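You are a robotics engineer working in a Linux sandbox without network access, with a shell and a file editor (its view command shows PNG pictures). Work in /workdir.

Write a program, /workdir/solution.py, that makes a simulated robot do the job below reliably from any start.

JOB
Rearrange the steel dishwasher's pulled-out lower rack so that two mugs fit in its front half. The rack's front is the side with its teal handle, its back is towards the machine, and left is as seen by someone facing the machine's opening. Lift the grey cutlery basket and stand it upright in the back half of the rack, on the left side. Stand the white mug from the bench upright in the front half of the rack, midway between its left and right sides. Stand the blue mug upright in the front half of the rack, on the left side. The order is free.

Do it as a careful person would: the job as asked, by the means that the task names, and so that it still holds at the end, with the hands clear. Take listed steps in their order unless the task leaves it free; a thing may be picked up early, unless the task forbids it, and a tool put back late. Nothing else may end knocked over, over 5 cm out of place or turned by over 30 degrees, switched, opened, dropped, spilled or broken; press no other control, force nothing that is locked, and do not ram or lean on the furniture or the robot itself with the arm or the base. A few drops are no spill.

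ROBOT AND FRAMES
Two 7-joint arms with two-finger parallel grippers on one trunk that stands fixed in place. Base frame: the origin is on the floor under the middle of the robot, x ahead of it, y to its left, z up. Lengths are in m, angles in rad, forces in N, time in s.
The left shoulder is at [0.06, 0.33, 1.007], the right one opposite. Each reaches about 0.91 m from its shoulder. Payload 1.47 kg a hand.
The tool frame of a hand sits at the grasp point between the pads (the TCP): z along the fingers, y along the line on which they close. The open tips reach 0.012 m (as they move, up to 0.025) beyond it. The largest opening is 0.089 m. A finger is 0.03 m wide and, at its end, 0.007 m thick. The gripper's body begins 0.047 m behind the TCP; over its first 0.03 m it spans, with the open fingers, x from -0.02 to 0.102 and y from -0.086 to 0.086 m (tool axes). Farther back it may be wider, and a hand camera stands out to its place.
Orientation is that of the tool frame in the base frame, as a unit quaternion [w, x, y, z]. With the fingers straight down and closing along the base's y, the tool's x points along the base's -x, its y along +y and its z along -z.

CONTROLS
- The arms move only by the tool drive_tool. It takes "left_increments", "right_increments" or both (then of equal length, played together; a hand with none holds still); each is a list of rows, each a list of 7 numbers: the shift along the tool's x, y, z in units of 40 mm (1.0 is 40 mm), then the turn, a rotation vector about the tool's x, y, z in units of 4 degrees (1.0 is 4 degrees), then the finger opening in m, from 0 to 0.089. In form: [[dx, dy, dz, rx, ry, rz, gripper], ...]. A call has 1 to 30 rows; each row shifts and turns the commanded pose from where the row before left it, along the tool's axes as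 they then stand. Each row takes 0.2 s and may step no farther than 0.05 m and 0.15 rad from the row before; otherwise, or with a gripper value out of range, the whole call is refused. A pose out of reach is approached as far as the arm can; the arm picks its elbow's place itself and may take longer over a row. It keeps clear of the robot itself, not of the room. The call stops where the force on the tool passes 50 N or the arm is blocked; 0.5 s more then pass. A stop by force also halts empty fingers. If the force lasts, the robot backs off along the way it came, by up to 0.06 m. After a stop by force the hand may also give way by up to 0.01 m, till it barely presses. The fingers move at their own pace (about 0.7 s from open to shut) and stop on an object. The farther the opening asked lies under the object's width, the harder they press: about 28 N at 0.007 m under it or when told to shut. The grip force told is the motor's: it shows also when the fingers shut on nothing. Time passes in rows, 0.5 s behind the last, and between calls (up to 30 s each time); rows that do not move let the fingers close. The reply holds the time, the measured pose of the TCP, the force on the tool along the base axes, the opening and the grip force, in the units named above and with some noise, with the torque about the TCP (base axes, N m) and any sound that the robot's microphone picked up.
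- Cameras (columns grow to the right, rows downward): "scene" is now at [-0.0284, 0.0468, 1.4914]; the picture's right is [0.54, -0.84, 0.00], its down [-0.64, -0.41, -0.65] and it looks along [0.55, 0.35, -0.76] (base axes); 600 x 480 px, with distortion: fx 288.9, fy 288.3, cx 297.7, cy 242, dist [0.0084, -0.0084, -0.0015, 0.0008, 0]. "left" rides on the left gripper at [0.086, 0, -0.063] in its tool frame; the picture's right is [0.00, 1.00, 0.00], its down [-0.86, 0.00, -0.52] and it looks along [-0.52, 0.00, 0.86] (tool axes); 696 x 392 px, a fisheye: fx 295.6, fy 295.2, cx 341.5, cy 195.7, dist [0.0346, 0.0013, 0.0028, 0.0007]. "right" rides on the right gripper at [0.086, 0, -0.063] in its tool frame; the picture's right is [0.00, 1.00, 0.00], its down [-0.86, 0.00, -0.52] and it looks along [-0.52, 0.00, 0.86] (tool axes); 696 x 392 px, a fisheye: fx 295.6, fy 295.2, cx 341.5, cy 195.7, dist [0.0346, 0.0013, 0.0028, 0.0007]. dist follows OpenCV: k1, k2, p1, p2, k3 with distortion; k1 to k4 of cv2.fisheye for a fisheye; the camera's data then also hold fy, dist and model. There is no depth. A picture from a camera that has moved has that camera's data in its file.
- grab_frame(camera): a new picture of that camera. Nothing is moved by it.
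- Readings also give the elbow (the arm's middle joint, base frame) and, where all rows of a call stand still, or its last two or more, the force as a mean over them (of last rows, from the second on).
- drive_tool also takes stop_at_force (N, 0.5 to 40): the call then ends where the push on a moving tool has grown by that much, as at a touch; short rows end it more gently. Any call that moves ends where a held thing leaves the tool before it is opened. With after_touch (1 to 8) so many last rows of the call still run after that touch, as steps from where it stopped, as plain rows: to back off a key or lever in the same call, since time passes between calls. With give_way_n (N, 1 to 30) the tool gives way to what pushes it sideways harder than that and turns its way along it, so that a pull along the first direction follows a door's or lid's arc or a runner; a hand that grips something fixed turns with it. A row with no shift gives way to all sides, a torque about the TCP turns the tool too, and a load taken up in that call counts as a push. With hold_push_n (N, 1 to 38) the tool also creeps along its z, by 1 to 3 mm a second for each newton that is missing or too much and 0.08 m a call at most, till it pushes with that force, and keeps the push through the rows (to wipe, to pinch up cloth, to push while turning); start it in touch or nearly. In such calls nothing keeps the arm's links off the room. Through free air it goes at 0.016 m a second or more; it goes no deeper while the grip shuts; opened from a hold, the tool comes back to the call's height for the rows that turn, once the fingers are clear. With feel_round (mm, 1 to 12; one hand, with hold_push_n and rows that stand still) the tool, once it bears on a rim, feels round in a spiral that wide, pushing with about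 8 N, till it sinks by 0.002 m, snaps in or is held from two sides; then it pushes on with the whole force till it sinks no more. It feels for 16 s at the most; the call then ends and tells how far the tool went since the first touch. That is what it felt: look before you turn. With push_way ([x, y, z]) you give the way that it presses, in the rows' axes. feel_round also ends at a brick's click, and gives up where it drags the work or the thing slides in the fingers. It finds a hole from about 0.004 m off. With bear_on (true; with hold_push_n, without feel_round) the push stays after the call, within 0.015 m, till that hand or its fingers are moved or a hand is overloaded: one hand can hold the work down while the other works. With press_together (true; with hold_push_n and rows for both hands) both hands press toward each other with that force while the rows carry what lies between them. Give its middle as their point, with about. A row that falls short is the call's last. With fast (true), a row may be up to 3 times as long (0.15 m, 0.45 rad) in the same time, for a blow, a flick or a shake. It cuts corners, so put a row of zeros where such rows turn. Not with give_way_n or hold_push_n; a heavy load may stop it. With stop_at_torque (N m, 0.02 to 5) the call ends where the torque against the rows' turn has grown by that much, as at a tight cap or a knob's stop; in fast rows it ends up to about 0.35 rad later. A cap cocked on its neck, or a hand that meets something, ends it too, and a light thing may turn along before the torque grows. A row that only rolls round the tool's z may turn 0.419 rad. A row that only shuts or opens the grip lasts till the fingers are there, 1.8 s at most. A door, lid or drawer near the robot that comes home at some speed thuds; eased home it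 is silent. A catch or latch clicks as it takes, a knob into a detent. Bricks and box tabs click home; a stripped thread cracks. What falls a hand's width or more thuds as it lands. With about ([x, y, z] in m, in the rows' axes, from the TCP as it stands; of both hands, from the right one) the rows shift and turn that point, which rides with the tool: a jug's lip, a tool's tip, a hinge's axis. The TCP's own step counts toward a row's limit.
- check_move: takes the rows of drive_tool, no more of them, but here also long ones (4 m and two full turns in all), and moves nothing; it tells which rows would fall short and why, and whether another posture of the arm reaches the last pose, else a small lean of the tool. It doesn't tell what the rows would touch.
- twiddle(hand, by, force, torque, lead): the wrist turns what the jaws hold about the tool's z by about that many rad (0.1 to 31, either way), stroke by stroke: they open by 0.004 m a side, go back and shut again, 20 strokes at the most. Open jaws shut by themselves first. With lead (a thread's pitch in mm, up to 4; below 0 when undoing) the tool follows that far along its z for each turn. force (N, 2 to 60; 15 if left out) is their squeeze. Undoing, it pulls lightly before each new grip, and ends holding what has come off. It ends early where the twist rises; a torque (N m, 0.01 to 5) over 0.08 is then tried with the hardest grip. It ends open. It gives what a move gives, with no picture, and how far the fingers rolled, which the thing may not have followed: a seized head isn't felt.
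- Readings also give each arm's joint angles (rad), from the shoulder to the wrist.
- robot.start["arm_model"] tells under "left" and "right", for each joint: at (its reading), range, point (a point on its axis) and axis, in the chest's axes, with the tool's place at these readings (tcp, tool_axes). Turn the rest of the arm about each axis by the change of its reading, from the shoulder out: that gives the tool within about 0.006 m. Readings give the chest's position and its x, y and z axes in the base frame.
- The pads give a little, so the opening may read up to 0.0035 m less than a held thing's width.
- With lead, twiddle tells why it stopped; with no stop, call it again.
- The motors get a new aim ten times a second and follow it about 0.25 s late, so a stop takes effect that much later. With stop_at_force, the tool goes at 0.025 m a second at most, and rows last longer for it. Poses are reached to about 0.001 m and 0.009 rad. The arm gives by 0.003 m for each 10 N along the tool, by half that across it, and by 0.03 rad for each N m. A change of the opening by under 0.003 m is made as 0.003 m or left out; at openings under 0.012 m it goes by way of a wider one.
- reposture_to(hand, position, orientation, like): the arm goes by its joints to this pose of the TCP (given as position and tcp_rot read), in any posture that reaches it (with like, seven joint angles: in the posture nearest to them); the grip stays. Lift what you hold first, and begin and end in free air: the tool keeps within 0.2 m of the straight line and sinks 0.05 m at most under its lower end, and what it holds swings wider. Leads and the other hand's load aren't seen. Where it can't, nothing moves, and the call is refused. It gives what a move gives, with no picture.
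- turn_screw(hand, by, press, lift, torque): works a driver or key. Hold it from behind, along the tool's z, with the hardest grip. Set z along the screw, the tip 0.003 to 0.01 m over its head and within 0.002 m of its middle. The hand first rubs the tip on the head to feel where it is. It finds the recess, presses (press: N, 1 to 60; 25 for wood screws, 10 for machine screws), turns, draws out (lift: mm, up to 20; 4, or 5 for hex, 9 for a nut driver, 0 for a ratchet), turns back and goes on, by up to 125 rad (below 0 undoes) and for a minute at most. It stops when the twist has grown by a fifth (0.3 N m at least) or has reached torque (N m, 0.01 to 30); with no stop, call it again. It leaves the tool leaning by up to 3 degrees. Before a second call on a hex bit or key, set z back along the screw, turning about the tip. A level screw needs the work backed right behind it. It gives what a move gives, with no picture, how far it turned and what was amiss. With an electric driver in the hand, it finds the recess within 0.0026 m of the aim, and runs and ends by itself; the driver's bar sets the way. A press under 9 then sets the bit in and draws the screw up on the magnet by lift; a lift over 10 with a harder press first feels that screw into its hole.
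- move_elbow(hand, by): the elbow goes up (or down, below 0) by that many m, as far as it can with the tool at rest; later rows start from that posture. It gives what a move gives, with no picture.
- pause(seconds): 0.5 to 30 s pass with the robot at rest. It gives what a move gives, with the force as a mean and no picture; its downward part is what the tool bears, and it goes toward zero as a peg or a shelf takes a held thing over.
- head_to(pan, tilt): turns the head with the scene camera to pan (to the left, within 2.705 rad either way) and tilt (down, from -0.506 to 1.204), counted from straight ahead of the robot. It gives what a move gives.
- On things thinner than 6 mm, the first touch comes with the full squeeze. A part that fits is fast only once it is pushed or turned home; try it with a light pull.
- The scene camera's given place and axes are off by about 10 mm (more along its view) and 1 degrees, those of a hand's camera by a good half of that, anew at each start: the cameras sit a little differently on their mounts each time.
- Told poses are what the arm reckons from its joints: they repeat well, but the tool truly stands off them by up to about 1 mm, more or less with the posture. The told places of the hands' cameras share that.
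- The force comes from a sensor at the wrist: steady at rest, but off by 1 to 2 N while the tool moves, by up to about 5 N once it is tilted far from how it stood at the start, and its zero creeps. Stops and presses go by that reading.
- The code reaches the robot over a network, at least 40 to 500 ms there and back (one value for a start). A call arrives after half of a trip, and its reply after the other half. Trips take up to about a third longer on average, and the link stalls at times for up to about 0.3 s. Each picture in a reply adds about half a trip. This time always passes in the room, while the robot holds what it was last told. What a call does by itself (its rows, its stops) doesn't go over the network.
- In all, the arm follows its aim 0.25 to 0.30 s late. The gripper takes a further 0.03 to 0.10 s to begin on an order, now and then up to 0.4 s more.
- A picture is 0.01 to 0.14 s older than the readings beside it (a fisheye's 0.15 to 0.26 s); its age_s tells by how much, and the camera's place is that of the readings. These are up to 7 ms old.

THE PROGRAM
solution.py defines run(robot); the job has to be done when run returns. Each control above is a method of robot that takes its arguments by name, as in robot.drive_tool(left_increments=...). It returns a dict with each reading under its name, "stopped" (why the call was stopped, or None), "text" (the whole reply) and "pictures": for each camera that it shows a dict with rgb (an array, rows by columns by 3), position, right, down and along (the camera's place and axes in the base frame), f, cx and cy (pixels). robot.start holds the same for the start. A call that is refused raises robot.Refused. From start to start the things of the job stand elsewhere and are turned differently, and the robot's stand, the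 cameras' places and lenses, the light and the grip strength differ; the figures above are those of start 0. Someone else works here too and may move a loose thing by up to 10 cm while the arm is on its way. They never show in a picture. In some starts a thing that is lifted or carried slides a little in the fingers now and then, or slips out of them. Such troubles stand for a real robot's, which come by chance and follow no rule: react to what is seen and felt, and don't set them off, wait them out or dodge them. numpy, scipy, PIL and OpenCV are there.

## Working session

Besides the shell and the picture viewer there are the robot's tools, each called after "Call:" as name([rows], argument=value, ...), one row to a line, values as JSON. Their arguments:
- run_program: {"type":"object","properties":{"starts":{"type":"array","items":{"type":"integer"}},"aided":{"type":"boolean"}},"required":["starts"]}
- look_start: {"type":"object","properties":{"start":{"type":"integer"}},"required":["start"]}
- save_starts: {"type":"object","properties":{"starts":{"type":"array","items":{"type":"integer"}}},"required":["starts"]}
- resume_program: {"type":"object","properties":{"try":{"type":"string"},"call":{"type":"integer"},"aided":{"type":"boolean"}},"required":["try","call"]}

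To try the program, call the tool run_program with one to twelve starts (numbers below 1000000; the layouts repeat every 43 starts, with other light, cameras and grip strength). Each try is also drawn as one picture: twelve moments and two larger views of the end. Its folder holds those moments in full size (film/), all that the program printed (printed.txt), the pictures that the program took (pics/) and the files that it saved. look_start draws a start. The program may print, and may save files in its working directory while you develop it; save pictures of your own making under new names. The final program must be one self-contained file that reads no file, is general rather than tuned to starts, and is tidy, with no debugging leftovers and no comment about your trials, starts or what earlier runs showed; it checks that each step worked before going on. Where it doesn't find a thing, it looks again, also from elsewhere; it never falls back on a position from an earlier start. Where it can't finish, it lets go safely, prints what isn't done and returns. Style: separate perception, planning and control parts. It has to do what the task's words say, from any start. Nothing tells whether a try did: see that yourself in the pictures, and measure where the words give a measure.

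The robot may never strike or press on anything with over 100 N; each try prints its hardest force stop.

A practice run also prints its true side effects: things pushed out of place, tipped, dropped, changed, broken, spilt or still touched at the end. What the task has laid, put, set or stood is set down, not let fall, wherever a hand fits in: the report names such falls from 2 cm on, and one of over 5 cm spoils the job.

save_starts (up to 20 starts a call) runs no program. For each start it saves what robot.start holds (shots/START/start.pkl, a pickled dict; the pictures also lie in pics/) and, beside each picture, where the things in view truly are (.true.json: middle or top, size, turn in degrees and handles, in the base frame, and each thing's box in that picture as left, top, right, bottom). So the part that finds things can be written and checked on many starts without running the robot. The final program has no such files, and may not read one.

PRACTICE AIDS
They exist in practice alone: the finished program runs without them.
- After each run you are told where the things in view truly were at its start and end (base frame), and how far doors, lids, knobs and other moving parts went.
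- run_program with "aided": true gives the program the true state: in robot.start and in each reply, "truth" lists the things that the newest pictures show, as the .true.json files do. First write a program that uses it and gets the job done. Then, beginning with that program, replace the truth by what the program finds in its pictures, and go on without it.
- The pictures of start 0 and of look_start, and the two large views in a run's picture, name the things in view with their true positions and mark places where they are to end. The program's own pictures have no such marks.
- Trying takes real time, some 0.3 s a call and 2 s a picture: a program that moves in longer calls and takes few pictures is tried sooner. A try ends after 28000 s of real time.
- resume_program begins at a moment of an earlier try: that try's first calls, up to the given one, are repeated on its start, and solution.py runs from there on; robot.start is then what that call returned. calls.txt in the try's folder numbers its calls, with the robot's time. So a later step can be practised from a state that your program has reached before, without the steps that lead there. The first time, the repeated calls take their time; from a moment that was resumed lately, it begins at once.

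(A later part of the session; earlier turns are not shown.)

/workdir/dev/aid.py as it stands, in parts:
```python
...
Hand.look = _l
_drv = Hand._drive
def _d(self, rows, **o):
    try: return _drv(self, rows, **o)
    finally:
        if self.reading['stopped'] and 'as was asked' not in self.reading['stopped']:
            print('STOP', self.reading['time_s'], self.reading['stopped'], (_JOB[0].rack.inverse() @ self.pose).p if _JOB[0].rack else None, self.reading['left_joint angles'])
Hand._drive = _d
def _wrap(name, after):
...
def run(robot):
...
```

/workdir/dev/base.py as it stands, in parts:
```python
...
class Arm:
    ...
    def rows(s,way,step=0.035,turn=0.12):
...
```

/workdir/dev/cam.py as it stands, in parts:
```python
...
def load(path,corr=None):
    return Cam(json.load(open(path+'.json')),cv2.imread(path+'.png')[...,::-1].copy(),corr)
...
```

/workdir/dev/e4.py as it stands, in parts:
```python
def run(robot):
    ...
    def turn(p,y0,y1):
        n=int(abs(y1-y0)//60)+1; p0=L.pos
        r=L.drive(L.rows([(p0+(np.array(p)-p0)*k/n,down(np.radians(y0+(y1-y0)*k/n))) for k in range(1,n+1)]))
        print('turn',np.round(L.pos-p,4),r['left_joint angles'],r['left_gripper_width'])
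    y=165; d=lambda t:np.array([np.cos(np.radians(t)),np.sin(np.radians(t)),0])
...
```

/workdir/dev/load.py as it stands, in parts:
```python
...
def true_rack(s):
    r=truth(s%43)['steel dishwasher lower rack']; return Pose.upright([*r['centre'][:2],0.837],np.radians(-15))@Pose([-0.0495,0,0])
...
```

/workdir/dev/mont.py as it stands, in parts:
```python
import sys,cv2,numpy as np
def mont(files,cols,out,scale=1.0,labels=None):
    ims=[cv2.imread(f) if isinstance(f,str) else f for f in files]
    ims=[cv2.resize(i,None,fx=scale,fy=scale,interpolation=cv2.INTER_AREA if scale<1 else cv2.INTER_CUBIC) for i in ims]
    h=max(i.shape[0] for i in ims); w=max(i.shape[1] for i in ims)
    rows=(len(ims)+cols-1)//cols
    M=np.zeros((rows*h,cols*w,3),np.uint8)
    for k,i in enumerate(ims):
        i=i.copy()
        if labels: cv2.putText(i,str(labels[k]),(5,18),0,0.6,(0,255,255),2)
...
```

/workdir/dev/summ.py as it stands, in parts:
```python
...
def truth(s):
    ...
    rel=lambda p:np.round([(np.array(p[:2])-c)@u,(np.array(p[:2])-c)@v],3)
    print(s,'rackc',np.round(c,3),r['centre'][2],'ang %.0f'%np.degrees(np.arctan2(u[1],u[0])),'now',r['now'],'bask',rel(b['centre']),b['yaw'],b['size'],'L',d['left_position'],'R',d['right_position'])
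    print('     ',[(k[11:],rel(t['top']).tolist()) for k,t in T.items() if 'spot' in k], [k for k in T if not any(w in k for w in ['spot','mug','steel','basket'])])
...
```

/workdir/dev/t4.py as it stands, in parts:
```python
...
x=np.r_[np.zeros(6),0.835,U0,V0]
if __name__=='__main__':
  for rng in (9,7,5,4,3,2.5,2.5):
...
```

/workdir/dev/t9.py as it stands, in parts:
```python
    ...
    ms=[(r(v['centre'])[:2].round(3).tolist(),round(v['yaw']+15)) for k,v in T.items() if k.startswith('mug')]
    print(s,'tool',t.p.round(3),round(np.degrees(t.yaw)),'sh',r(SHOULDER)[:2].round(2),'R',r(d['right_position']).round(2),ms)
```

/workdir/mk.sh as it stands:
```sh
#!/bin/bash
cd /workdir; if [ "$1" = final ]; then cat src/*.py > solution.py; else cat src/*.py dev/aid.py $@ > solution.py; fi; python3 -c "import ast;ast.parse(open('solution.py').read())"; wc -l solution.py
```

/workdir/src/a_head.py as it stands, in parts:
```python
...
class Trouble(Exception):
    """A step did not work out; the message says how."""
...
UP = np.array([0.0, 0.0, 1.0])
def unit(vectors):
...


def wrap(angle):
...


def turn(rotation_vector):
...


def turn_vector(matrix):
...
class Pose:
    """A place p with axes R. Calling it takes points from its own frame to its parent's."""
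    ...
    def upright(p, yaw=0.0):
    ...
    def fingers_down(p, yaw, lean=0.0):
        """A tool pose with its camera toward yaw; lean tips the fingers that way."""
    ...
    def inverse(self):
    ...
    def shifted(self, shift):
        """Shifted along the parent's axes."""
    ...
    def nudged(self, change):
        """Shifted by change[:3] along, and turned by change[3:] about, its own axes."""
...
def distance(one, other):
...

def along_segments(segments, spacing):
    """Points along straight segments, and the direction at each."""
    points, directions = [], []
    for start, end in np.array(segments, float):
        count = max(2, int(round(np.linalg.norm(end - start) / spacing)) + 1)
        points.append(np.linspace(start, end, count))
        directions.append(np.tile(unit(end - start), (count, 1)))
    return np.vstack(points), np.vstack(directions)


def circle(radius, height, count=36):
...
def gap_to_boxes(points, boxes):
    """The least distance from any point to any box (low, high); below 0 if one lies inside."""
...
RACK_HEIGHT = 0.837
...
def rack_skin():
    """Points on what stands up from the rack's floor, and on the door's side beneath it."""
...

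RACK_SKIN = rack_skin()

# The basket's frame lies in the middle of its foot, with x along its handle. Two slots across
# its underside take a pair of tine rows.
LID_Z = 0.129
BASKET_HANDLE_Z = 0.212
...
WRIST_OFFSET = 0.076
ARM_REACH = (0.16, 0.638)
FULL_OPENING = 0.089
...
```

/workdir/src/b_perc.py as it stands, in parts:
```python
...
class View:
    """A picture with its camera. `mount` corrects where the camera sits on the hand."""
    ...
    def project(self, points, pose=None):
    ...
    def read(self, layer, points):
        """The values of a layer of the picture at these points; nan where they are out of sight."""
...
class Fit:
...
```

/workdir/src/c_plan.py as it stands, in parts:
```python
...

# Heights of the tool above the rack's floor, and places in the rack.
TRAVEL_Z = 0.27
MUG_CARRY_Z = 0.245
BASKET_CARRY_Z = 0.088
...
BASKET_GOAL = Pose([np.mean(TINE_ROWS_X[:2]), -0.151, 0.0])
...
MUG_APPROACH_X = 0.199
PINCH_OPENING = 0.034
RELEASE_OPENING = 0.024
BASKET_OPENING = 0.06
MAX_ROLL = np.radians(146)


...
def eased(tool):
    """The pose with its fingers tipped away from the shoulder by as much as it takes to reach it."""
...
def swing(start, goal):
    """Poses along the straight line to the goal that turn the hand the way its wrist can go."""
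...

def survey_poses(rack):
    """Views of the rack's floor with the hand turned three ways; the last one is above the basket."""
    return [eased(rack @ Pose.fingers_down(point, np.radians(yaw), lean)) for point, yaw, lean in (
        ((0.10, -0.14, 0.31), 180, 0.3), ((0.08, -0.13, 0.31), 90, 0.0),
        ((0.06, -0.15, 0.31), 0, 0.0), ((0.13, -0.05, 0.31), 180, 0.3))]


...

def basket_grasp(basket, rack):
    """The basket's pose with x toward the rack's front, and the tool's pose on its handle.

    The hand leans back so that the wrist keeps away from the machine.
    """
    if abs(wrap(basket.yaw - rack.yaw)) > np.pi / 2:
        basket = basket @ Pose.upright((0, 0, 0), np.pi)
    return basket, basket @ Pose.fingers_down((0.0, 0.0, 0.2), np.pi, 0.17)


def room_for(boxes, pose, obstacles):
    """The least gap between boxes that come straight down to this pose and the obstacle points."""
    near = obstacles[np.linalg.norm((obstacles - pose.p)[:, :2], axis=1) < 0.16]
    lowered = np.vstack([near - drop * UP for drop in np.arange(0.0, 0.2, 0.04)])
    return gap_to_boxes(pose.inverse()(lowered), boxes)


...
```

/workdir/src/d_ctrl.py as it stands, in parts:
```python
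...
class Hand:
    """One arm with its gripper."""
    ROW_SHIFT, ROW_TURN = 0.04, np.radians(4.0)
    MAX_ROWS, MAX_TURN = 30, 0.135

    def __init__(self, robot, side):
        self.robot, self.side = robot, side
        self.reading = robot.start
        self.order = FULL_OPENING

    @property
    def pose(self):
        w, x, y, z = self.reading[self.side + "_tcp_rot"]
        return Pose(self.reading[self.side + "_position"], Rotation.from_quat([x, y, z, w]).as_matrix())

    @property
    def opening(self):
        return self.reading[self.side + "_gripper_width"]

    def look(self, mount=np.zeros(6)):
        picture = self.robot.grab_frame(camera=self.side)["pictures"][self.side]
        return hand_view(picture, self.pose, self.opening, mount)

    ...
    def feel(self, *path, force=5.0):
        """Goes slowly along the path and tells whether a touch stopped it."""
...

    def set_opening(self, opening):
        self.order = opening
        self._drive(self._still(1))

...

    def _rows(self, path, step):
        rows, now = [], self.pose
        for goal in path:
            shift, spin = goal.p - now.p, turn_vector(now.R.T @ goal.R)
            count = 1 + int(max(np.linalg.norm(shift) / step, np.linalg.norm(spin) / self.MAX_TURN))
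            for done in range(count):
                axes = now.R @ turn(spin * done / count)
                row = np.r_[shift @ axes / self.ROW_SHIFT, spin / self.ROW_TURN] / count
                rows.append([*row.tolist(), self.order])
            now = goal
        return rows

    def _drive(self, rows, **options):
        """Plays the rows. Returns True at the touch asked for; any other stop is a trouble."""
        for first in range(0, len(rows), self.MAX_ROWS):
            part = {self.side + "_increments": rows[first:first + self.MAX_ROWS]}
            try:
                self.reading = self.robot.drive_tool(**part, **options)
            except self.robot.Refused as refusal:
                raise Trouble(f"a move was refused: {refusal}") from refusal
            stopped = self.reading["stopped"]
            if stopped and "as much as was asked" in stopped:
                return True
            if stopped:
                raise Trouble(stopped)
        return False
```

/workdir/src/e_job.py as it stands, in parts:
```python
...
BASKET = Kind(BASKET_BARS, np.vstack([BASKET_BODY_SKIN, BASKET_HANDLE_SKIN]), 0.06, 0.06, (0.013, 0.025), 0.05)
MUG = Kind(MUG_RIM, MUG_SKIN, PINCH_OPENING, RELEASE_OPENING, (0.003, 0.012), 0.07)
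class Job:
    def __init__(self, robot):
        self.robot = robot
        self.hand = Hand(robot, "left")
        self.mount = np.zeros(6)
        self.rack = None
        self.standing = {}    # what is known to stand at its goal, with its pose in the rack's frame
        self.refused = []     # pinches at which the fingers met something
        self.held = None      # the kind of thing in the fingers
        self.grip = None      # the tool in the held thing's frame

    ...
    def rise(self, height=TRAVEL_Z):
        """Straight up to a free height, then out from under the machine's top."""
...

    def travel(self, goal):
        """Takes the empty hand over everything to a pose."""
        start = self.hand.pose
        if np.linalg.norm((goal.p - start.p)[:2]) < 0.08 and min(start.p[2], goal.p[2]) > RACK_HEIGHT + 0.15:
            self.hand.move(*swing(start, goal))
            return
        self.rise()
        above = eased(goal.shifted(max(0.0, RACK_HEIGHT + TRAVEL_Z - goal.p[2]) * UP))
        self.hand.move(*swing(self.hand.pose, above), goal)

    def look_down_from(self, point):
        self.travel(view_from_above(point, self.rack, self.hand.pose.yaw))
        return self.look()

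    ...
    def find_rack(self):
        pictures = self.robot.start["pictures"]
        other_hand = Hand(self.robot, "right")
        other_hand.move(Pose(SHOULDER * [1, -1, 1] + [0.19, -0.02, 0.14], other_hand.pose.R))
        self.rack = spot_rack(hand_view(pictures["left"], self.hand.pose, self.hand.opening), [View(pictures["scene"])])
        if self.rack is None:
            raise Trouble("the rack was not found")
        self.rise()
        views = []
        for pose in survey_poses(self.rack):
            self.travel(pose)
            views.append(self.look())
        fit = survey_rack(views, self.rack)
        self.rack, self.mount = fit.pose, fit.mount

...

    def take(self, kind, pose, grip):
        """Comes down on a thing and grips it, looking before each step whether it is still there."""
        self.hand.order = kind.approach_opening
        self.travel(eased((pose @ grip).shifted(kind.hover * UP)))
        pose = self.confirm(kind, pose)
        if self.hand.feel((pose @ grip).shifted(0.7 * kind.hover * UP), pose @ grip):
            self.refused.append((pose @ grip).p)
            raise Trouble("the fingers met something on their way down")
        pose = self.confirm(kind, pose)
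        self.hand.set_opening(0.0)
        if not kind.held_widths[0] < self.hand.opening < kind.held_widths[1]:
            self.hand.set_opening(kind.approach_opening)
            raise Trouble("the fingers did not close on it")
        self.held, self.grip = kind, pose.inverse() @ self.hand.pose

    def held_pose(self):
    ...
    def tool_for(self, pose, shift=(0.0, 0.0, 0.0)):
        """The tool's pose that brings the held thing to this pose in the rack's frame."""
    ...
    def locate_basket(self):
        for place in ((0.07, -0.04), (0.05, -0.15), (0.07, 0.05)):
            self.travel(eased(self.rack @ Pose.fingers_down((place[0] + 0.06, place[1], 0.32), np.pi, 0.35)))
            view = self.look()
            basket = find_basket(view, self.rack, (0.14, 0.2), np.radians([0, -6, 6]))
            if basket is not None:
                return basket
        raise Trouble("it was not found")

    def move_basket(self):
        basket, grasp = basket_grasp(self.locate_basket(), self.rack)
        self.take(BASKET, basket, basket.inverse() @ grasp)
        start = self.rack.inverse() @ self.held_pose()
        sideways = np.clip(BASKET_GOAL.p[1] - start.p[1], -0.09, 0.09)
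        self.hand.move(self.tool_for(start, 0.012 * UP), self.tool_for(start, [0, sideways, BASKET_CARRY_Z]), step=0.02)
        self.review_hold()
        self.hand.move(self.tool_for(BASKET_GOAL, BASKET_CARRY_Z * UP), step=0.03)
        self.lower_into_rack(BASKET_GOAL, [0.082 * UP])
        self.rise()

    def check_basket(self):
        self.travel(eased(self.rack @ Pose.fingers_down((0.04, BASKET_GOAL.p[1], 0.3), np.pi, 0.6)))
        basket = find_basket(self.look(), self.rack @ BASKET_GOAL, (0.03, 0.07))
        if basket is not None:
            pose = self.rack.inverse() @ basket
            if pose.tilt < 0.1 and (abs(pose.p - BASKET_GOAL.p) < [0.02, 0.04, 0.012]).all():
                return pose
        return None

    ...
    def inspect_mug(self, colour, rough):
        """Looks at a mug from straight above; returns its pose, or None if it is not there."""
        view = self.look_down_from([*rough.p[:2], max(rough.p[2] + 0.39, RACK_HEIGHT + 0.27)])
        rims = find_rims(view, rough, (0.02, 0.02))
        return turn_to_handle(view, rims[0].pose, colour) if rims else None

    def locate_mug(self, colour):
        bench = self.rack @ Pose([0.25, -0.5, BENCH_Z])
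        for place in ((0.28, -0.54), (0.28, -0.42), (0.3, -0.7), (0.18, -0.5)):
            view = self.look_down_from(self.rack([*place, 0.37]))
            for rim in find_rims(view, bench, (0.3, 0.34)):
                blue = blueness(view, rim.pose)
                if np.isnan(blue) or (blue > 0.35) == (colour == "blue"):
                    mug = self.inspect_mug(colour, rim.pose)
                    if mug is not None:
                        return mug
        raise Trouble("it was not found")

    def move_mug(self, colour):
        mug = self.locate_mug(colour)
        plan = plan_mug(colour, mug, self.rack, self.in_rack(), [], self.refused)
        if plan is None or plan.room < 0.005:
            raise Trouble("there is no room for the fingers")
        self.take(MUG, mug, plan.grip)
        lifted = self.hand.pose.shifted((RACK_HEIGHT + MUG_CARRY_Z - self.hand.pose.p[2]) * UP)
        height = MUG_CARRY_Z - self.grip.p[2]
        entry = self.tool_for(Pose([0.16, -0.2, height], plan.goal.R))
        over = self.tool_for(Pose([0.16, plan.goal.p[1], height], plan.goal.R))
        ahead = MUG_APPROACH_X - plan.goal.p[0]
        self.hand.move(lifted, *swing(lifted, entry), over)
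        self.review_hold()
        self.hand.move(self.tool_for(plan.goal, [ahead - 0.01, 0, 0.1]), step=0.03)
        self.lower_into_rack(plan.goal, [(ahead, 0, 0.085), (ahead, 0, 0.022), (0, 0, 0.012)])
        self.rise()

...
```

```bash
cd /workdir; python3 - <<'E'
s=open('src/c_plan.py').read()
new='''class ArmModel:
    """Foresees the left arm's posture, so that its elbow and wrist can be kept off the machine."""

    def __init__(self, start):
        model, chest = start["arm_model"]["left"], np.array(start["chest position"])
        self.angles, self.limits = np.array(model["at"]), np.array(model["range"])
        self.points, self.axes = model["point"] + chest, unit(np.array(model["axis"]))
        self.tool = Pose(model["tcp"] + chest, Rotation.from_matrix(np.transpose(model["tool_axes"])).as_matrix())

    def chain(self, angles):
        """The tool's pose, and each joint's point and axis."""
        moved, points, axes = Pose(), [], []
        for point, axis, R in zip(self.points, self.axes, turn(self.axes * (angles - self.angles)[:, None])):
            points.append(moved(point))
            axes.append(moved.R @ axis)
            moved = moved @ Pose(point - R @ point, R)
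        return moved @ self.tool, np.array(points), np.array(axes)

    def step(self, angles, goal, swivel=0.0):
        """The least change of the joints toward the goal, plus one that moves the elbow alone."""
        tool, points, axes = self.chain(angles)
        jacobian = np.c_[np.cross(axes, tool.p - points), axes].T
        idle = np.linalg.svd(jacobian)[2][-1]
        error = np.r_[goal.p - tool.p, turn_vector(goal.R @ tool.R.T)]
        least = jacobian.T @ np.linalg.solve(jacobian @ jacobian.T + 1e-4 * np.eye(6), error)
        return angles + least + swivel * idle * np.sign(idle[2])

    def follow(self, angles, path):
        """The postures that the arm passes on its way along the path."""
        postures = [angles]
        for pose in in_steps(self.chain(angles)[0], path, 0.025, 0.15):
            postures.append(self.step(postures[-1], pose))
        return postures

    def swivels(self, angles, way):
        """Postures that lead step by step from this one to others with the tool at the same pose."""
        tool = self.chain(angles)[0]
        for _ in range(6):
            angles = self.step(self.step(self.step(angles, tool, 0.3 * way), tool), tool)
            yield angles

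    def balls(self, angles):
        """The middles of balls of ARM_RADIUS that hold the arm from the elbow on."""
        tool, points, axes = self.chain(angles)
        elbow, wrist = points[3], points[5]
        bend = wrist + ((elbow - wrist) @ axes[4]) * axes[4]
        hub, cheek = elbow + 0.088 * axes[3], wrist + 0.058 * axes[5]
        middle = (bend + wrist) / 2
        return along_segments([(elbow, hub), (hub, bend + 0.06 * axes[3] - 0.04 * axes[4]), (bend, wrist),
                               (middle, cheek), (cheek, wrist), (tool([0, 0, -0.28]), tool([0, 0, -0.1]))], 0.04)[0]

    def room(self, postures, machine):
        """The least gap to the machine; a joint near its end counts as a small gap."""
        balls = machine.inverse()(np.vstack([self.balls(angles) for angles in postures]))
        travel = np.minimum(postures - self.limits[:, 0], self.limits[:, 1] - postures)
        return min(gap_to_boxes(balls, MACHINE_BOXES) - ARM_RADIUS, 0.25 * travel.min())

    def prepare(self, angles, path, machine):
        """Postures to go through, with the tool at rest, so that the path leaves room; and that room."""
        present = self.room([angles], machine)
        ahead = lambda angles: self.room(self.follow(angles, path)[1:], machine)
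        choices = [(ahead(angles), [])]
        for way in (-1, 1) if choices[0][0] < min(present, AMPLE_ROOM) else ():
            steps = []
            for posture in self.swivels(angles, way):
                if self.room([posture], machine) < min(present, AMPLE_ROOM / 2):
                    break
                steps = steps + [posture]
                choices.append((ahead(posture), steps))
                if choices[-1][0] > AMPLE_ROOM:
                    break
        return max(choices, key=lambda choice: min(choice[0], AMPLE_ROOM) - 0.003 * len(choice[1]))


def survey_poses'''
s=s.replace('def survey_poses',new,1).replace("MAX_ROLL = np.radians(146)","MAX_ROLL = np.radians(146)\nAMPLE_ROOM = 0.04")
open('src/c_plan.py','w').write(s)
s=open('src/a_head.py').read()
s=s.replace('''def along_segments''','''def in_steps(start, path, shift, spin):
    """Poses along the path from the start on, no more than this shift and this spin apart."""
    for goal in path:
        whole = turn_vector(start.R.T @ goal.R)
        count = 1 + int(max(distance(start, goal) / shift, np.linalg.norm(whole) / spin))
        for share in np.arange(1, count + 1) / count:
            yield Pose(start.p + share * (goal.p - start.p), start.R @ turn(share * whole))
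        start = goal


def along_segments''')
s=s.replace('''RACK_SKIN = rack_skin()
''','''RACK_SKIN = rack_skin()
# The machine's housing and its top, in the frame of the rack as it stands pulled out.
MACHINE_BOXES = [(np.array([-0.9, -0.305, -0.9]), np.array([-0.22, 0.305, 0.6])),
                 (np.array([-0.9, -0.325, 0.585]), np.array([-0.198, 0.325, 0.625]))]
''')
s=s.replace("ARM_REACH =","ARM_RADIUS = 0.048\nARM_REACH =")
open('src/a_head.py','w').write(s)
s=open('src/d_ctrl.py').read()
i=s.index('    def _rows'); j=s.index('    def _drive')
s=s[:i]+'''    def _rows(self, path, step):
        poses = [self.pose, *in_steps(self.pose, path, step, self.MAX_TURN)]
        changes = [before.inverse() @ after for before, after in zip(poses, poses[1:])]
        return [[*(change.p / self.ROW_SHIFT).tolist(), *(turn_vector(change.R) / self.ROW_TURN).tolist(), self.order]
                for change in changes]

'''+s[j:]
open('src/d_ctrl.py','w').write(s)
E
cat > dev/t13.py <<'E'
exec(open('dev/load.py').read())
from mont import mont
ims=[]
for s in range(33):
    d=pickle.load(open(f'shots/{s}/start.pkl','rb')); M=ArmModel(d); q=np.array(d['left_joint angles'])
    print(s,round(M.room([q],true_rack(s)),3),q, round(M.chain(q)[2][4]@unit(M.points[5]-M.points[3]),2))
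    if s in (1,2,19,10):
        v=View(d['pictures']['scene']); im=d['pictures']['scene']['rgb'][...,::-1].copy()
        for b in M.balls(q):
            n=unit(b-v.pose.p); a=unit(np.cross(n,UP)); c=np.cross(n,a); t=np.linspace(0,6.3,30)[:,None]
            cv2.polylines(im,[v.project(b+ARM_RADIUS*(np.cos(t)*a+np.sin(t)*c)).astype(np.int32)],True,(0,0,255),1)
        for lo,hi in MACHINE_BOXES:
            pts=true_rack(s)(along_segments([((hi[0],lo[1],lo[2]),(hi[0],lo[1],hi[2])),((hi[0],lo[1],hi[2]),(hi[0],hi[1],hi[2]))],0.01)[0])
            for p in v.project(pts): cv2.circle(im,(int(p[0]),int(p[1])),1,(0,255,0),-1)
        ims.append(im)
mont(ims,2,'v/a.png')
d=pickle.load(open('shots/1/start.pkl','rb')); M=ArmModel(d)
for q in ([0.305,-0.801,-0.356,2.37,-0.059,1.093,-0.422],[-1.822, 0.281, 1.297, 1.45, -0.391, 1.726, 2.335],[-1.607,0.377,1.122,1.323,-0.464,1.759,2.321]): print(M.room([np.array(q)],true_rack(1)))
E
python3 dev/t13.py
```

```text
0 -0.013 [-2.285 -0.394  0.806  1.829  0.281  1.592  1.63 ] -0.98
1 -0.009 [-1.353 -0.227  0.086  1.758  0.019  1.611  1.874] -0.98
2 0.099 [-0.75  -0.365  0.264  2.002  0.094  1.491  2.63 ] -0.98
3 0.014 [-1.216 -0.255 -0.028  1.908 -0.007  1.489  1.897] -0.98
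4 0.0 [-1.213 -0.257 -0.031  1.922 -0.009  1.478  1.899] -0.98
5 0.001 [-1.232 -0.265 -0.016  1.993 -0.003  1.412  1.895] -0.98
6 -0.001 [-1.203 -0.255 -0.042  1.908 -0.01   1.489  1.901] -0.98
7 0.026 [-1.215 -0.257 -0.03   1.915 -0.007  1.484  1.899] -0.98
8 -0.009 [-1.998 -0.588  0.276  1.972  0.154  1.738  1.4  ] -0.98
9 0.001 [-1.19  -0.241 -0.049  1.817 -0.01   1.567  1.902] -0.98
10 0.115 [-0.904 -0.215  0.353  1.63   0.075  1.712  2.594] -0.98
11 -0.006 [-1.216 -0.234 -0.026  1.778 -0.005  1.593  1.901] -0.98
12 0.009 [-1.189 -0.239 -0.051  1.813 -0.012  1.567  1.902] -0.98
13 -0.016 [-1.635 -0.216  0.321  1.663  0.068  1.682  1.827] -0.98
14 -0.006 [-2.114 -0.597  0.34   1.932  0.187  1.772  1.351] -0.98
15 0.092 [-0.742 -0.358  0.157  1.948  0.056  1.546  2.548] -0.98
16 0.001 [-1.285 -0.244  0.028  1.834  0.007  1.55   1.885] -0.98
17 -0.024 [-0.922  0.175 -0.38   1.382  0.065  1.597  1.848] -0.98
18 0.118 [-0.878 -0.557  0.213  1.96   0.113  1.728  2.461] -0.98
19 0.046 [-1.466 -0.234 -0.072  1.785 -0.016  1.59   1.607] -0.98
20 -0.012 [-1.625 -0.225  0.312  1.707  0.068  1.653  1.827] -0.98
21 0.003 [-1.199 -0.234 -0.044  1.782 -0.01   1.592  1.901] -0.98
22 -0.025 [-1.009  0.169 -0.279  1.382  0.047  1.595  1.859] -0.98
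23 -0.012 [-1.464 -0.225  0.18   1.728  0.04   1.634  1.855] -0.98
24 0.026 [-1.197 -0.265 -0.045  2.002 -0.012  1.405  1.902] -0.98
25 -0.004 [-1.304 -0.232  0.045  1.784  0.012  1.592  1.881] -0.98
26 -0.018 [-1.532 -0.194  0.237  1.607  0.045  1.721  1.848] -0.98
27 -0.016 [-1.534 -0.218  0.237  1.695  0.052  1.662  1.843] -0.98
28 0.001 [-1.203 -0.262 -0.04   1.963 -0.01   1.44   1.902] -0.98
29 -0.012 [-1.388 -0.223  0.117  1.735  0.026  1.628  1.868] -0.98
30 -0.038 [-1.782 -0.284  0.445  1.89   0.122  1.511  1.778] -0.98
31 0.042 [-1.497 -0.187 -0.044  1.607 -0.009  1.721  1.599] -0.98
32 -0.029 [-1.663 -0.264  0.342  1.847  0.089  1.545  1.808] -0.98
0.009849234412580274
-0.023306477367880923
-0.010936941379394924
```

View /workdir/v/a.png

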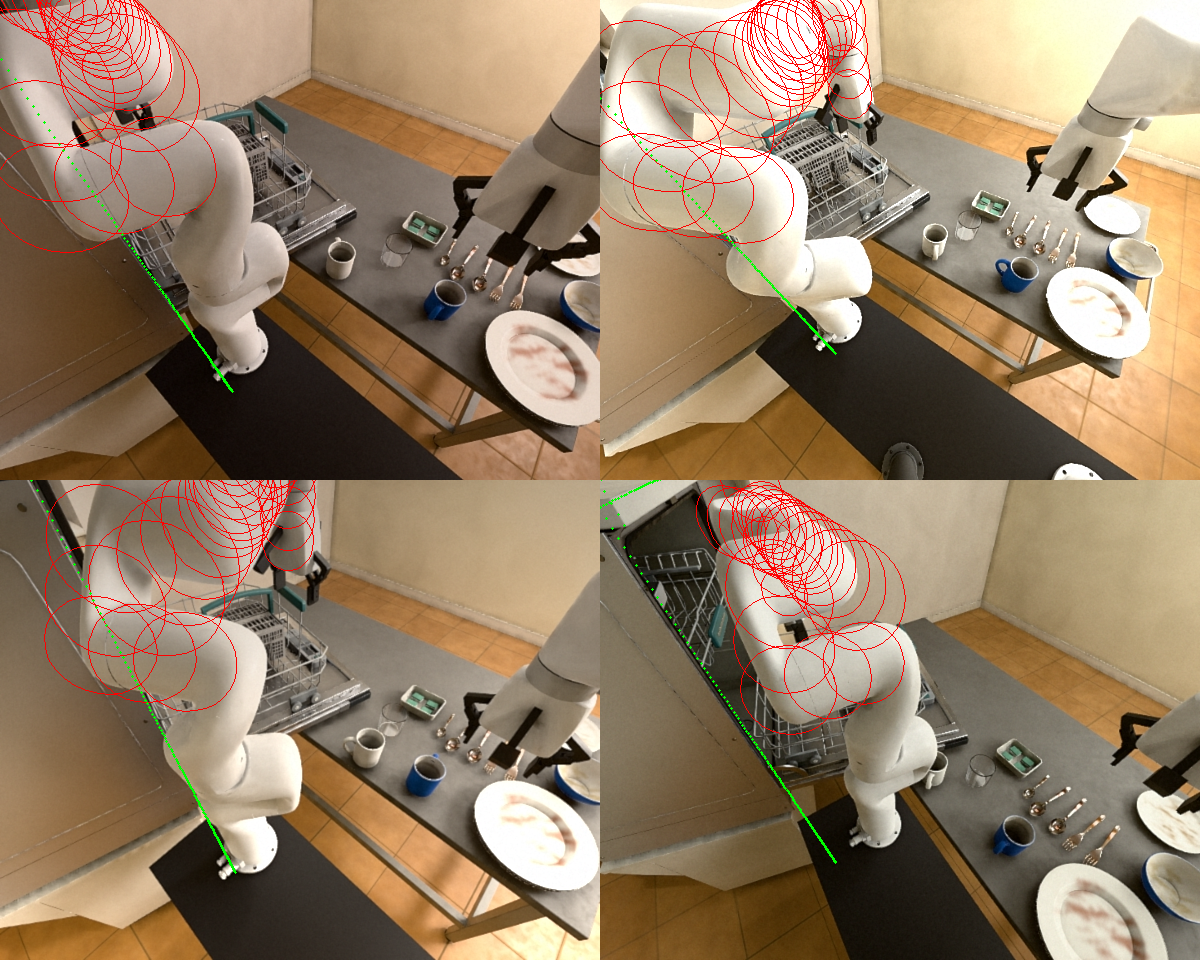

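```bash
cd /workdir; python3 - <<'E'
s=open('src/c_plan.py').read()
i=s.index('        elbow, wrist = points[3]'); j=s.index('    def room(self')
s=s[:i]+'''        elbow, wrist = points[3], points[5]
        bend = wrist + ((elbow - wrist) @ axes[4]) * axes[4]
        forearm = [elbow, elbow + 0.088 * axes[3], bend + 0.088 * axes[3] - 0.06 * axes[4], bend - 0.17 * axes[4],
                   wrist + 0.058 * axes[5], wrist, tool([0, 0, -0.28]), tool([0, 0, -0.1])]
        return along_segments([(bend, wrist), *zip(forearm, forearm[1:])], 0.04)[0]

'''+s[j:]
open('src/c_plan.py','w').write(s)
s=open('src/a_head.py').read()
i=s.index('# The machine\'s housing'); j=s.index('\n# The basket\'s frame')
s=s[:i]+'''# The machine's inside, near wall and top, in the frame of the rack as it stands pulled out.
MACHINE_BOXES = [(np.array([-0.9, -0.3, -0.9]), np.array([-0.255, 0.3, 0.6])),
                 (np.array([-0.9, -0.305, -0.9]), np.array([-0.22, -0.265, 0.6])),
                 (np.array([-0.9, -0.325, 0.585]), np.array([-0.198, 0.325, 0.625]))]
'''+s[j:]
open('src/a_head.py','w').write(s)

s=open('src/d_ctrl.py').read()
s=s.replace('''    def look(self''','''    @property
    def joints(self):
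        return np.array(self.reading[self.side + "_joint angles"])

    def look(self''')
s=s.replace('''    def set_opening''','''    def reposture(self, postures):
        """Swings the elbow through these postures while the tool keeps its pose."""
        pose = self.pose
        x, y, z, w = Rotation.from_matrix(pose.R).as_quat().tolist()
        for joints in postures:
            self._call(self.robot.reposture_to, hand=self.side, position=pose.p.tolist(),
                       orientation=[w, x, y, z], like=joints.tolist())

    def set_opening''')
i=s.index('    def _drive')
s=s[:i]+'''    def _drive(self, rows, **options):
        parts = (rows[first:first + self.MAX_ROWS] for first in range(0, len(rows), self.MAX_ROWS))
        return any(self._call(self.robot.drive_tool, **{self.side + "_increments": part}, **options) for part in parts)

    def _call(self, control, **arguments):
        """Returns True at the touch asked for; any other stop is a trouble."""
        try:
            self.reading = control(**arguments)
        except self.robot.Refused as refusal:
            raise Trouble(f"a move was refused: {refusal}") from refusal
        stopped = self.reading["stopped"]
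        if stopped and "as much as was asked" not in stopped:
            raise Trouble(stopped)
        return bool(stopped)


'''
open('src/d_ctrl.py','w').write(s)

s=open('src/e_job.py').read()
s=s.replace('''        self.mount = np.zeros(6)
        self.rack = None
''','''        self.arm = ArmModel(robot.start)
        self.mount = np.zeros(6)
        self.machine = self.rack = None
''')
i=s.index('    def travel'); j=s.index('    def look_down_from')
s=s[:i]+'''    def make_room(self, path):
        """Swings the elbow, if need be, to where the arm will pass the machine all along the path."""
        room, postures = self.arm.prepare(self.hand.joints, path, self.machine)
        print('DBG room', round(room, 3), len(postures))
        if room < min(0.0, self.arm.room([self.hand.joints], self.machine)):
            raise Trouble("the arm has no room beside the machine")
        self.hand.reposture(postures)

    def go(self, *path, step=0.04):
        self.make_room(path)
        self.hand.move(*path, step=step)

    def travel(self, goal):
        """Takes the empty hand over everything to a pose."""
        start = self.hand.pose
        if np.linalg.norm((goal.p - start.p)[:2]) < 0.08 and min(start.p[2], goal.p[2]) > RACK_HEIGHT + 0.15:
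            self.go(*swing(start, goal))
            return
        self.rise()
        above = eased(goal.shifted(max(0.0, RACK_HEIGHT + TRAVEL_Z - goal.p[2]) * UP))
        self.go(*swing(self.hand.pose, above), goal)

'''+s[j:]
s=s.replace('''            raise Trouble("the rack was not found")
''','''            raise Trouble("the rack was not found")
        self.machine = self.rack
''').replace("self.rack, self.mount = fit.pose, fit.mount","self.machine, self.rack, self.mount = fit.pose, fit.pose, fit.mount")
s=s.replace('''    def take(self, kind, pose, grip):
        """Comes down on a thing and grips it, looking before each step whether it is still there."""
        self.hand.order = kind.approach_opening
        self.travel(eased((pose @ grip).shifted(kind.hover * UP)))
''','''    def take(self, kind, pose, grip, lift):
        """Comes down on a thing and grips it, looking before each step whether it is still there.

        The arm is readied for the path `lift` that is to follow.
        """
        self.hand.order = kind.approach_opening
        self.travel(eased((pose @ grip).shifted(kind.hover * UP)))
        self.make_room([pose @ grip, *lift])
''')
i=s.index('    def move_basket'); j=s.index('    def check_basket')
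s=s[:i]+'''    def move_basket(self):
        basket, grip = basket_grip(self.locate_basket(), self.rack)
        self.take(BASKET, basket, grip, [pose @ grip for pose in basket_route(basket, self.rack)])
        *lift, above_goal = basket_route(self.held_pose(), self.rack)
        self.hand.move(*(pose @ self.grip for pose in lift), step=0.02)
        self.review_hold()
        self.go(above_goal @ self.grip, step=0.03)
        self.lower_into_rack(BASKET_GOAL, [0.082 * UP])
        self.rise()

'''+s[j:]
i=s.index('        self.take(MUG'); j=s.index('        self.lower_into_rack(plan.goal')
s=s[:i]+'''        self.take(MUG, mug, plan.grip, [mug_route(mug, plan.goal, self.rack)[0] @ plan.grip])
        lifted, entry, over = (pose @ self.grip for pose in mug_route(self.held_pose(), plan.goal, self.rack))
        self.hand.move(lifted)
        carry = [*swing(lifted, entry), over]
        self.make_room([*carry, self.tool_for(plan.goal)])
        self.hand.move(*carry)
        self.review_hold()
        ahead = MUG_APPROACH_X - plan.goal.p[0]
        self.hand.move(self.tool_for(plan.goal, [ahead - 0.01, 0, 0.1]), step=0.03)
'''+s[j:]
open('src/e_job.py','w').write(s)

s=open('src/c_plan.py').read()
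i=s.index('def basket_grasp'); j=s.index('def room_for')
s=s[:i]+'''def basket_grip(basket, rack):
    """The basket's pose with x toward the rack's front, and the tool on its handle in that frame.

    The hand leans back so that the wrist keeps away from the machine.
    """
    if abs(wrap(basket.yaw - rack.yaw)) > np.pi / 2:
        basket = basket @ Pose.upright((0, 0, 0), np.pi)
    return basket, Pose.fingers_down((0.0, 0.0, 0.2), np.pi, 0.17)


def basket_route(basket, rack):
    """Up and along the tine rows toward the arm until it is free of them, then to above its goal."""
    sideways = np.clip(BASKET_GOAL.p[1] - rack.inverse()(basket.p)[1], -0.09, 0.09)
    return [basket.shifted(0.012 * UP), basket.shifted(rack.R @ [0.0, sideways, BASKET_CARRY_Z]),
            rack @ BASKET_GOAL.shifted(BASKET_CARRY_Z * UP)]


def mug_route(mug, goal, rack):
    """Straight up, then in over the rack's side and behind its handle."""
    return [mug.shifted((RACK_HEIGHT + MUG_CARRY_Z - mug.p[2]) * UP),
            rack @ Pose([0.16, -0.2, MUG_CARRY_Z], goal.R), rack @ Pose([0.16, goal.p[1], MUG_CARRY_Z], goal.R)]


'''+s[j:]
s=s.replace("MUG_CARRY_Z = 0.245","MUG_CARRY_Z = 0.16").replace("# Heights of the tool above the rack's floor, and places in the rack.","# Heights above the rack's floor: of the empty tool, and of the foot of what it carries.")
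s=s.replace('''PINCH_OPENING = 0.034
RELEASE_OPENING = 0.024
BASKET_OPENING = 0.06
''','''PINCH_OPENING = 0.034
RELEASE_OPENING = 0.024
''')
open('src/c_plan.py','w').write(s)
s=open('dev/aid.py').read()
s=s.replace("_drv = Hand._drive","_drv = Hand._call").replace("def _d(self, rows, **o):","def _d(self, rows, **o):").replace("Hand._drive = _d","Hand._call = _d")
open('dev/aid.py','w').write(s)
E
cat > dev/fake.py <<'E'
exec(open('dev/load.py').read())
import builtins
class Fake:
    class Refused(Exception): pass
    def __init__(s,n):
        s.start=pickle.load(open(f'shots/{n}/start.pkl','rb')); s.M=ArmModel(s.start); s.q=np.array(s.start['left_joint angles']); s.rack=true_rack(n); s.w=0.089; s.log=[]; s.nrep=0
        s.cmd=s.M.chain(s.q)[0]; s.start['left_position']=s.cmd.p
    def reply(s,stopped=None):
        t=s.M.chain(s.q)[0]; x,y,z,w=Rotation.from_matrix(t.R).as_quat()
        return {**s.start,'left_position':t.p,'left_tcp_rot':[w,x,y,z],'left_joint angles':s.q,'left_gripper_width':s.w,'stopped':stopped}
    def note(s,qs):
        f=sys._getframe(2); names=[]
        while f: names.append(f.f_code.co_name); f=f.f_back
        names=[n for n in names if n[0] not in '_<' and n not in('move','run','go')]
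        balls=s.rack.inverse()(np.vstack([s.M.balls(q) for q in qs])); qs=np.array(qs)
        s.log.append((gap_to_boxes(balls,MACHINE_BOXES)-ARM_RADIUS,np.minimum(qs-s.M.limits[:,0],s.M.limits[:,1]-qs).min(),'<'.join(names[:4])))
    def drive_tool(s,left_increments=None,right_increments=None,**k):
        if right_increments is not None: return {**s.start,'stopped':None,'right_position':[0.25,-0.35,1.147]}
        qs=[s.q]
        for r in left_increments:
            s.cmd=s.cmd.nudged(np.r_[np.array(r[:3])*0.04,np.radians(4*np.array(r[3:6]))])
            for _ in range(2): s.q=s.M.step(s.q,s.cmd)
            qs.append(s.q); s.w=max(r[6],0.0185 if s.job.hand.pose.p[2]>1.0 else 0.007) if r[6]==0 and s.w>0.02 else (s.w if r[6]==0 else r[6])
        s.note(qs[1:]); 
        return s.reply('as much as was asked' if k and s.job.held else None)
    def reposture_to(s,hand,position,orientation,like):
        qs=np.linspace(s.q,like,4); s.note(qs); s.q=np.array(like); s.nrep+=1
        s.dev=max(getattr(s,'dev',0),max(distance(s.M.chain(q)[0],s.cmd) for q in qs)); return s.reply()
def simulate(n,mugs=None,verbose=False):
    F=Fake(n); T=truth(n); rack=F.rack
    ms=sorted([v for k,v in T.items() if k.startswith('mug')],key=lambda v:-v['centre'][1])
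    things=dict(zip(('white','blue'),[Pose.upright([*v['centre'][:2],0.71],np.radians(v['yaw']))@Pose([-0.019,0,0]) for v in ms]))
    if mugs: things=mugs(things,rack)
    things['basket']=rack@Pose([0.1,0.028,0]); G=globals()
    class J(Job):
        def look(s): return None
        def confirm(s,kind,pose): return pose
        def review_hold(s): pass
        def lower_into_rack(s,goal,stations):
            s.hand.feel(*(s.tool_for(goal,x) for x in [*stations,0*UP])); s.let_go(); things[s.now]=rack@goal
        def let_go(s): things[s.now]=s.held_pose(); Job.let_go(s)
        def move(s,name): s.now=name; Job.move(s,name)
    def Jinit(robot): F.job=J(robot); return F.job
    G['spot_rack']=lambda *a:rack; G['survey_rack']=lambda *a:Fit(rack,1,1,np.zeros(6)); G['find_basket']=lambda *a:things['basket']
    G['find_rims']=lambda v,f,h:[Fit(things[F.job.now],1,1,0)]; G['blueness']=lambda *a:np.nan; G['turn_to_handle']=lambda v,m,c:things[c]
    G['clutter']=lambda *a:0.0
    out=[]; G['print']=lambda *a:(out.append(' '.join(map(str,a))) if verbose or not str(a[0]).startswith('DBG') else None)
    old=G['Job']; 
    try:
        code=run.__code__; import types
        types.FunctionType(code,{**G,'Job':Jinit})(F)
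    except Trouble as t: out.append('TROUBLE '+str(t))
    del G['print']
    start=F.M.room([np.array(F.start['left_joint angles'])],rack)
    worst=sorted(F.log[1:])[:2]
    print(n,'start %.3f esc %.3f'%(start,F.log[0][0]),'rep',F.nrep,'dev %.3f'%getattr(F,'dev',0),'lim %.2f'%min(l[1] for l in F.log),[(round(float(w[0]),3),w[2]) for w in worst],out if not verbose else '')
    if verbose: print('\n'.join(out)); [print(round(l[0],3),round(l[1],2),l[2]) for l in F.log]
if __name__=='__main__':
    for n in (map(int,sys.argv[1:]) if sys.argv[1:] else range(33)): simulate(n,verbose=len(sys.argv)==2)
E
python3 dev/t13.py | tail -3; (python3 dev/fake.py $(seq 0 15) > /tmp/a.txt &  python3 dev/fake.py $(seq 16 32) > /tmp/b.txt; wait); cat /tmp/a.txt /tmp/b.txt | cut -c1-330
```

```text
-0.020681118853117034
-0.023306477367880923
-0.010936941379394924
0 start 0.002 esc 0.002 rep 21 dev 0.002 lim 0.22 [(0.0, 'move_mug<simulate'), (0.023, 'travel<find_rack<simulate')] ['white: there is no room for the fingers', "standing: ['basket', 'white', 'blue']"]
1 start -0.009 esc -0.009 rep 10 dev 0.002 lim 0.22 [(0.022, 'travel<find_rack<simulate'), (0.027, 'travel<find_rack<simulate')] ["standing: ['basket', 'white', 'blue']"]
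2 start 0.067 esc 0.033 rep 13 dev 0.002 lim 0.36 [(0.027, 'travel<find_rack<simulate'), (0.033, 'reposture<make_room<travel<find_rack')] ["standing: ['basket', 'white', 'blue']"]
3 start 0.032 esc 0.031 rep 3 dev 0.000 lim 0.55 [(0.035, 'move_basket<simulate'), (0.038, 'feel<lower_into_rack<move_basket<simulate')] ["standing: ['basket', 'white', 'blue']"]
4 start 0.027 esc 0.024 rep 16 dev 0.002 lim 0.19 [(0.024, 'reposture<make_room<travel<find_rack'), (0.027, 'travel<find_rack<simulate')] ["standing: ['basket', 'white', 'blue']"]
5 start 0.031 esc 0.025 rep 14 dev 0.002 lim 0.37 [(0.025, 'reposture<make_room<travel<find_rack'), (0.028, 'travel<find_rack<simulate')] ["standing: ['basket', 'white', 'blue']"]
6 start 0.026 esc 0.023 rep 13 dev 0.002 lim 0.20 [(0.023, 'reposture<make_room<travel<find_rack'), (0.027, 'travel<find_rack<simulate')] ["standing: ['basket', 'white', 'blue']"]
7 start 0.030 esc 0.030 rep 0 dev 0.000 lim -0.96 [(0.064, 'travel<take<move_basket<simulate'), (0.067, 'travel<find_rack<simulate')] ['basket: the arm has no room beside the machine', 'TROUBLE the arm has no room beside the machine']
8 start -0.009 esc -0.009 rep 2 dev 0.001 lim 0.32 [(0.039, 'travel<take<move_basket<simulate'), (0.039, 'reposture<make_room<take<move_basket')] ['blue: the arm has no room beside the machine', "standing: ['basket', 'white', 'blue']"]
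9 start 0.002 esc 0.002 rep 15 dev 0.002 lim 0.35 [(0.021, 'reposture<make_room<travel<find_rack'), (0.026, 'travel<find_rack<simulate')] ["standing: ['basket', 'white', 'blue']"]
10 start 0.094 esc 0.082 rep 10 dev 0.001 lim 0.36 [(0.027, 'travel<find_rack<simulate'), (0.031, 'travel<find_rack<simulate')] ["standing: ['basket', 'white', 'blue']"]
11 start -0.006 esc -0.006 rep 15 dev 0.002 lim 0.33 [(0.021, 'reposture<make_room<travel<find_rack'), (0.026, 'travel<find_rack<simulate')] ["standing: ['basket', 'white', 'blue']"]
12 start 0.009 esc 0.009 rep 3 dev 0.000 lim 0.56 [(0.034, 'move_basket<simulate'), (0.037, 'feel<lower_into_rack<move_basket<simulate')] ["standing: ['basket', 'white', 'blue']"]
13 start -0.016 esc -0.016 rep 11 dev 0.002 lim 0.25 [(0.027, 'travel<find_rack<simulate'), (0.029, 'travel<find_rack<simulate')] ["standing: ['basket', 'white', 'blue']"]
14 start -0.006 esc -0.006 rep 3 dev 0.001 lim 0.50 [(0.045, 'travel<take<move_basket<simulate'), (0.045, 'reposture<make_room<take<move_basket')] ["standing: ['basket', 'white', 'blue']"]
15 start 0.059 esc 0.059 rep 17 dev 0.002 lim 0.20 [(0.027, 'travel<find_rack<simulate'), (0.034, 'travel<find_rack<simulate')] ["standing: ['basket', 'white', 'blue']"]
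16 start 0.006 esc 0.006 rep 15 dev 0.002 lim 0.25 [(0.024, 'reposture<make_room<travel<find_rack'), (0.028, 'travel<find_rack<simulate')] ["standing: ['basket', 'white', 'blue']"]
17 start -0.010 esc -0.010 rep 5 dev 0.001 lim 0.56 [(0.024, 'travel<find_rack<simulate'), (0.025, 'travel<look_down_from<locate_mug<move_mug')] ['white: there is no room for the fingers', "standing: ['basket', 'white', 'blue']"]
18 start 0.117 esc 0.117 rep 14 dev 0.002 lim 0.19 [(0.027, 'travel<find_rack<simulate'), (0.041, 'travel<take<move_basket<simulate')] ["standing: ['basket', 'white', 'blue']"]
19 start 0.046 esc 0.046 rep 5 dev 0.001 lim 0.25 [(0.059, 'travel<look_down_from<locate_mug<move_mug'), (0.059, 'rise<travel<take<move_mug')] ["standing: ['basket', 'white', 'blue']"]
20 start -0.012 esc -0.012 rep 11 dev 0.002 lim 0.25 [(0.027, 'travel<find_rack<simulate'), (0.03, 'travel<find_rack<simulate')] ["standing: ['basket', 'white', 'blue']"]
21 start 0.003 esc 0.003 rep 3 dev 0.000 lim 0.56 [(0.034, 'move_basket<simulate'), (0.038, 'feel<lower_into_rack<move_basket<simulate')] ["standing: ['basket', 'white', 'blue']"]
22 start -0.013 esc -0.013 rep 10 dev 0.002 lim 0.14 [(0.018, 'travel<find_rack<simulate'), (0.029, 'travel<find_rack<simulate')] ["standing: ['basket', 'white', 'blue']"]
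23 start -0.012 esc -0.012 rep 10 dev 0.002 lim 0.19 [(0.025, 'travel<find_rack<simulate'), (0.027, 'travel<find_rack<simulate')] ["standing: ['basket', 'white', 'blue']"]
24 start 0.030 esc 0.030 rep 0 dev 0.000 lim -0.96 [(0.065, 'travel<take<move_basket<simulate'), (0.068, 'travel<find_rack<simulate')] ['basket: the arm has no room beside the machine', 'TROUBLE the arm has no room beside the machine']
25 start -0.004 esc -0.004 rep 14 dev 0.002 lim 0.22 [(0.022, 'reposture<make_room<travel<find_rack'), (0.028, 'travel<find_rack<simulate')] ["standing: ['basket', 'white', 'blue']"]
26 start -0.018 esc -0.018 rep 11 dev 0.002 lim 0.26 [(0.023, 'travel<find_rack<simulate'), (0.025, 'travel<find_rack<simulate')] ["standing: ['basket', 'white', 'blue']"]
27 start -0.016 esc -0.016 rep 12 dev 0.002 lim 0.33 [(0.025, 'travel<find_rack<simulate'), (0.026, 'travel<find_rack<simulate')] ["standing: ['basket', 'white', 'blue']"]
28 start 0.030 esc 0.024 rep 14 dev 0.002 lim 0.20 [(0.024, 'reposture<make_room<travel<find_rack'), (0.027, 'travel<find_rack<simulate')] ["standing: ['basket', 'white', 'blue']"]
29 start -0.012 esc -0.012 rep 11 dev 0.002 lim 0.36 [(0.023, 'travel<find_rack<simulate'), (0.027, 'travel<find_rack<simulate')] ['white: there is no room for the fingers', 'TROUBLE the arm has no room beside the machine']
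30 start -0.003 esc -0.003 rep 18 dev 0.002 lim 0.20 [(0.001, 'travel<find_rack<simulate'), (0.02, 'reposture<make_room<travel<find_rack')] ["standing: ['basket', 'white', 'blue']"]
31 start 0.042 esc 0.042 rep 9 dev 0.001 lim 0.17 [(0.055, 'travel<look_down_from<inspect_mug<locate_mug'), (0.056, 'rise<travel<take<move_mug')] ["standing: ['basket', 'white', 'blue']"]
32 start -0.012 esc -0.012 rep 19 dev 0.002 lim 0.25 [(0.023, 'travel<find_rack<simulate'), (0.038, 'travel<take<move_basket<simulate')] ["standing: ['basket', 'white', 'blue']"]
```

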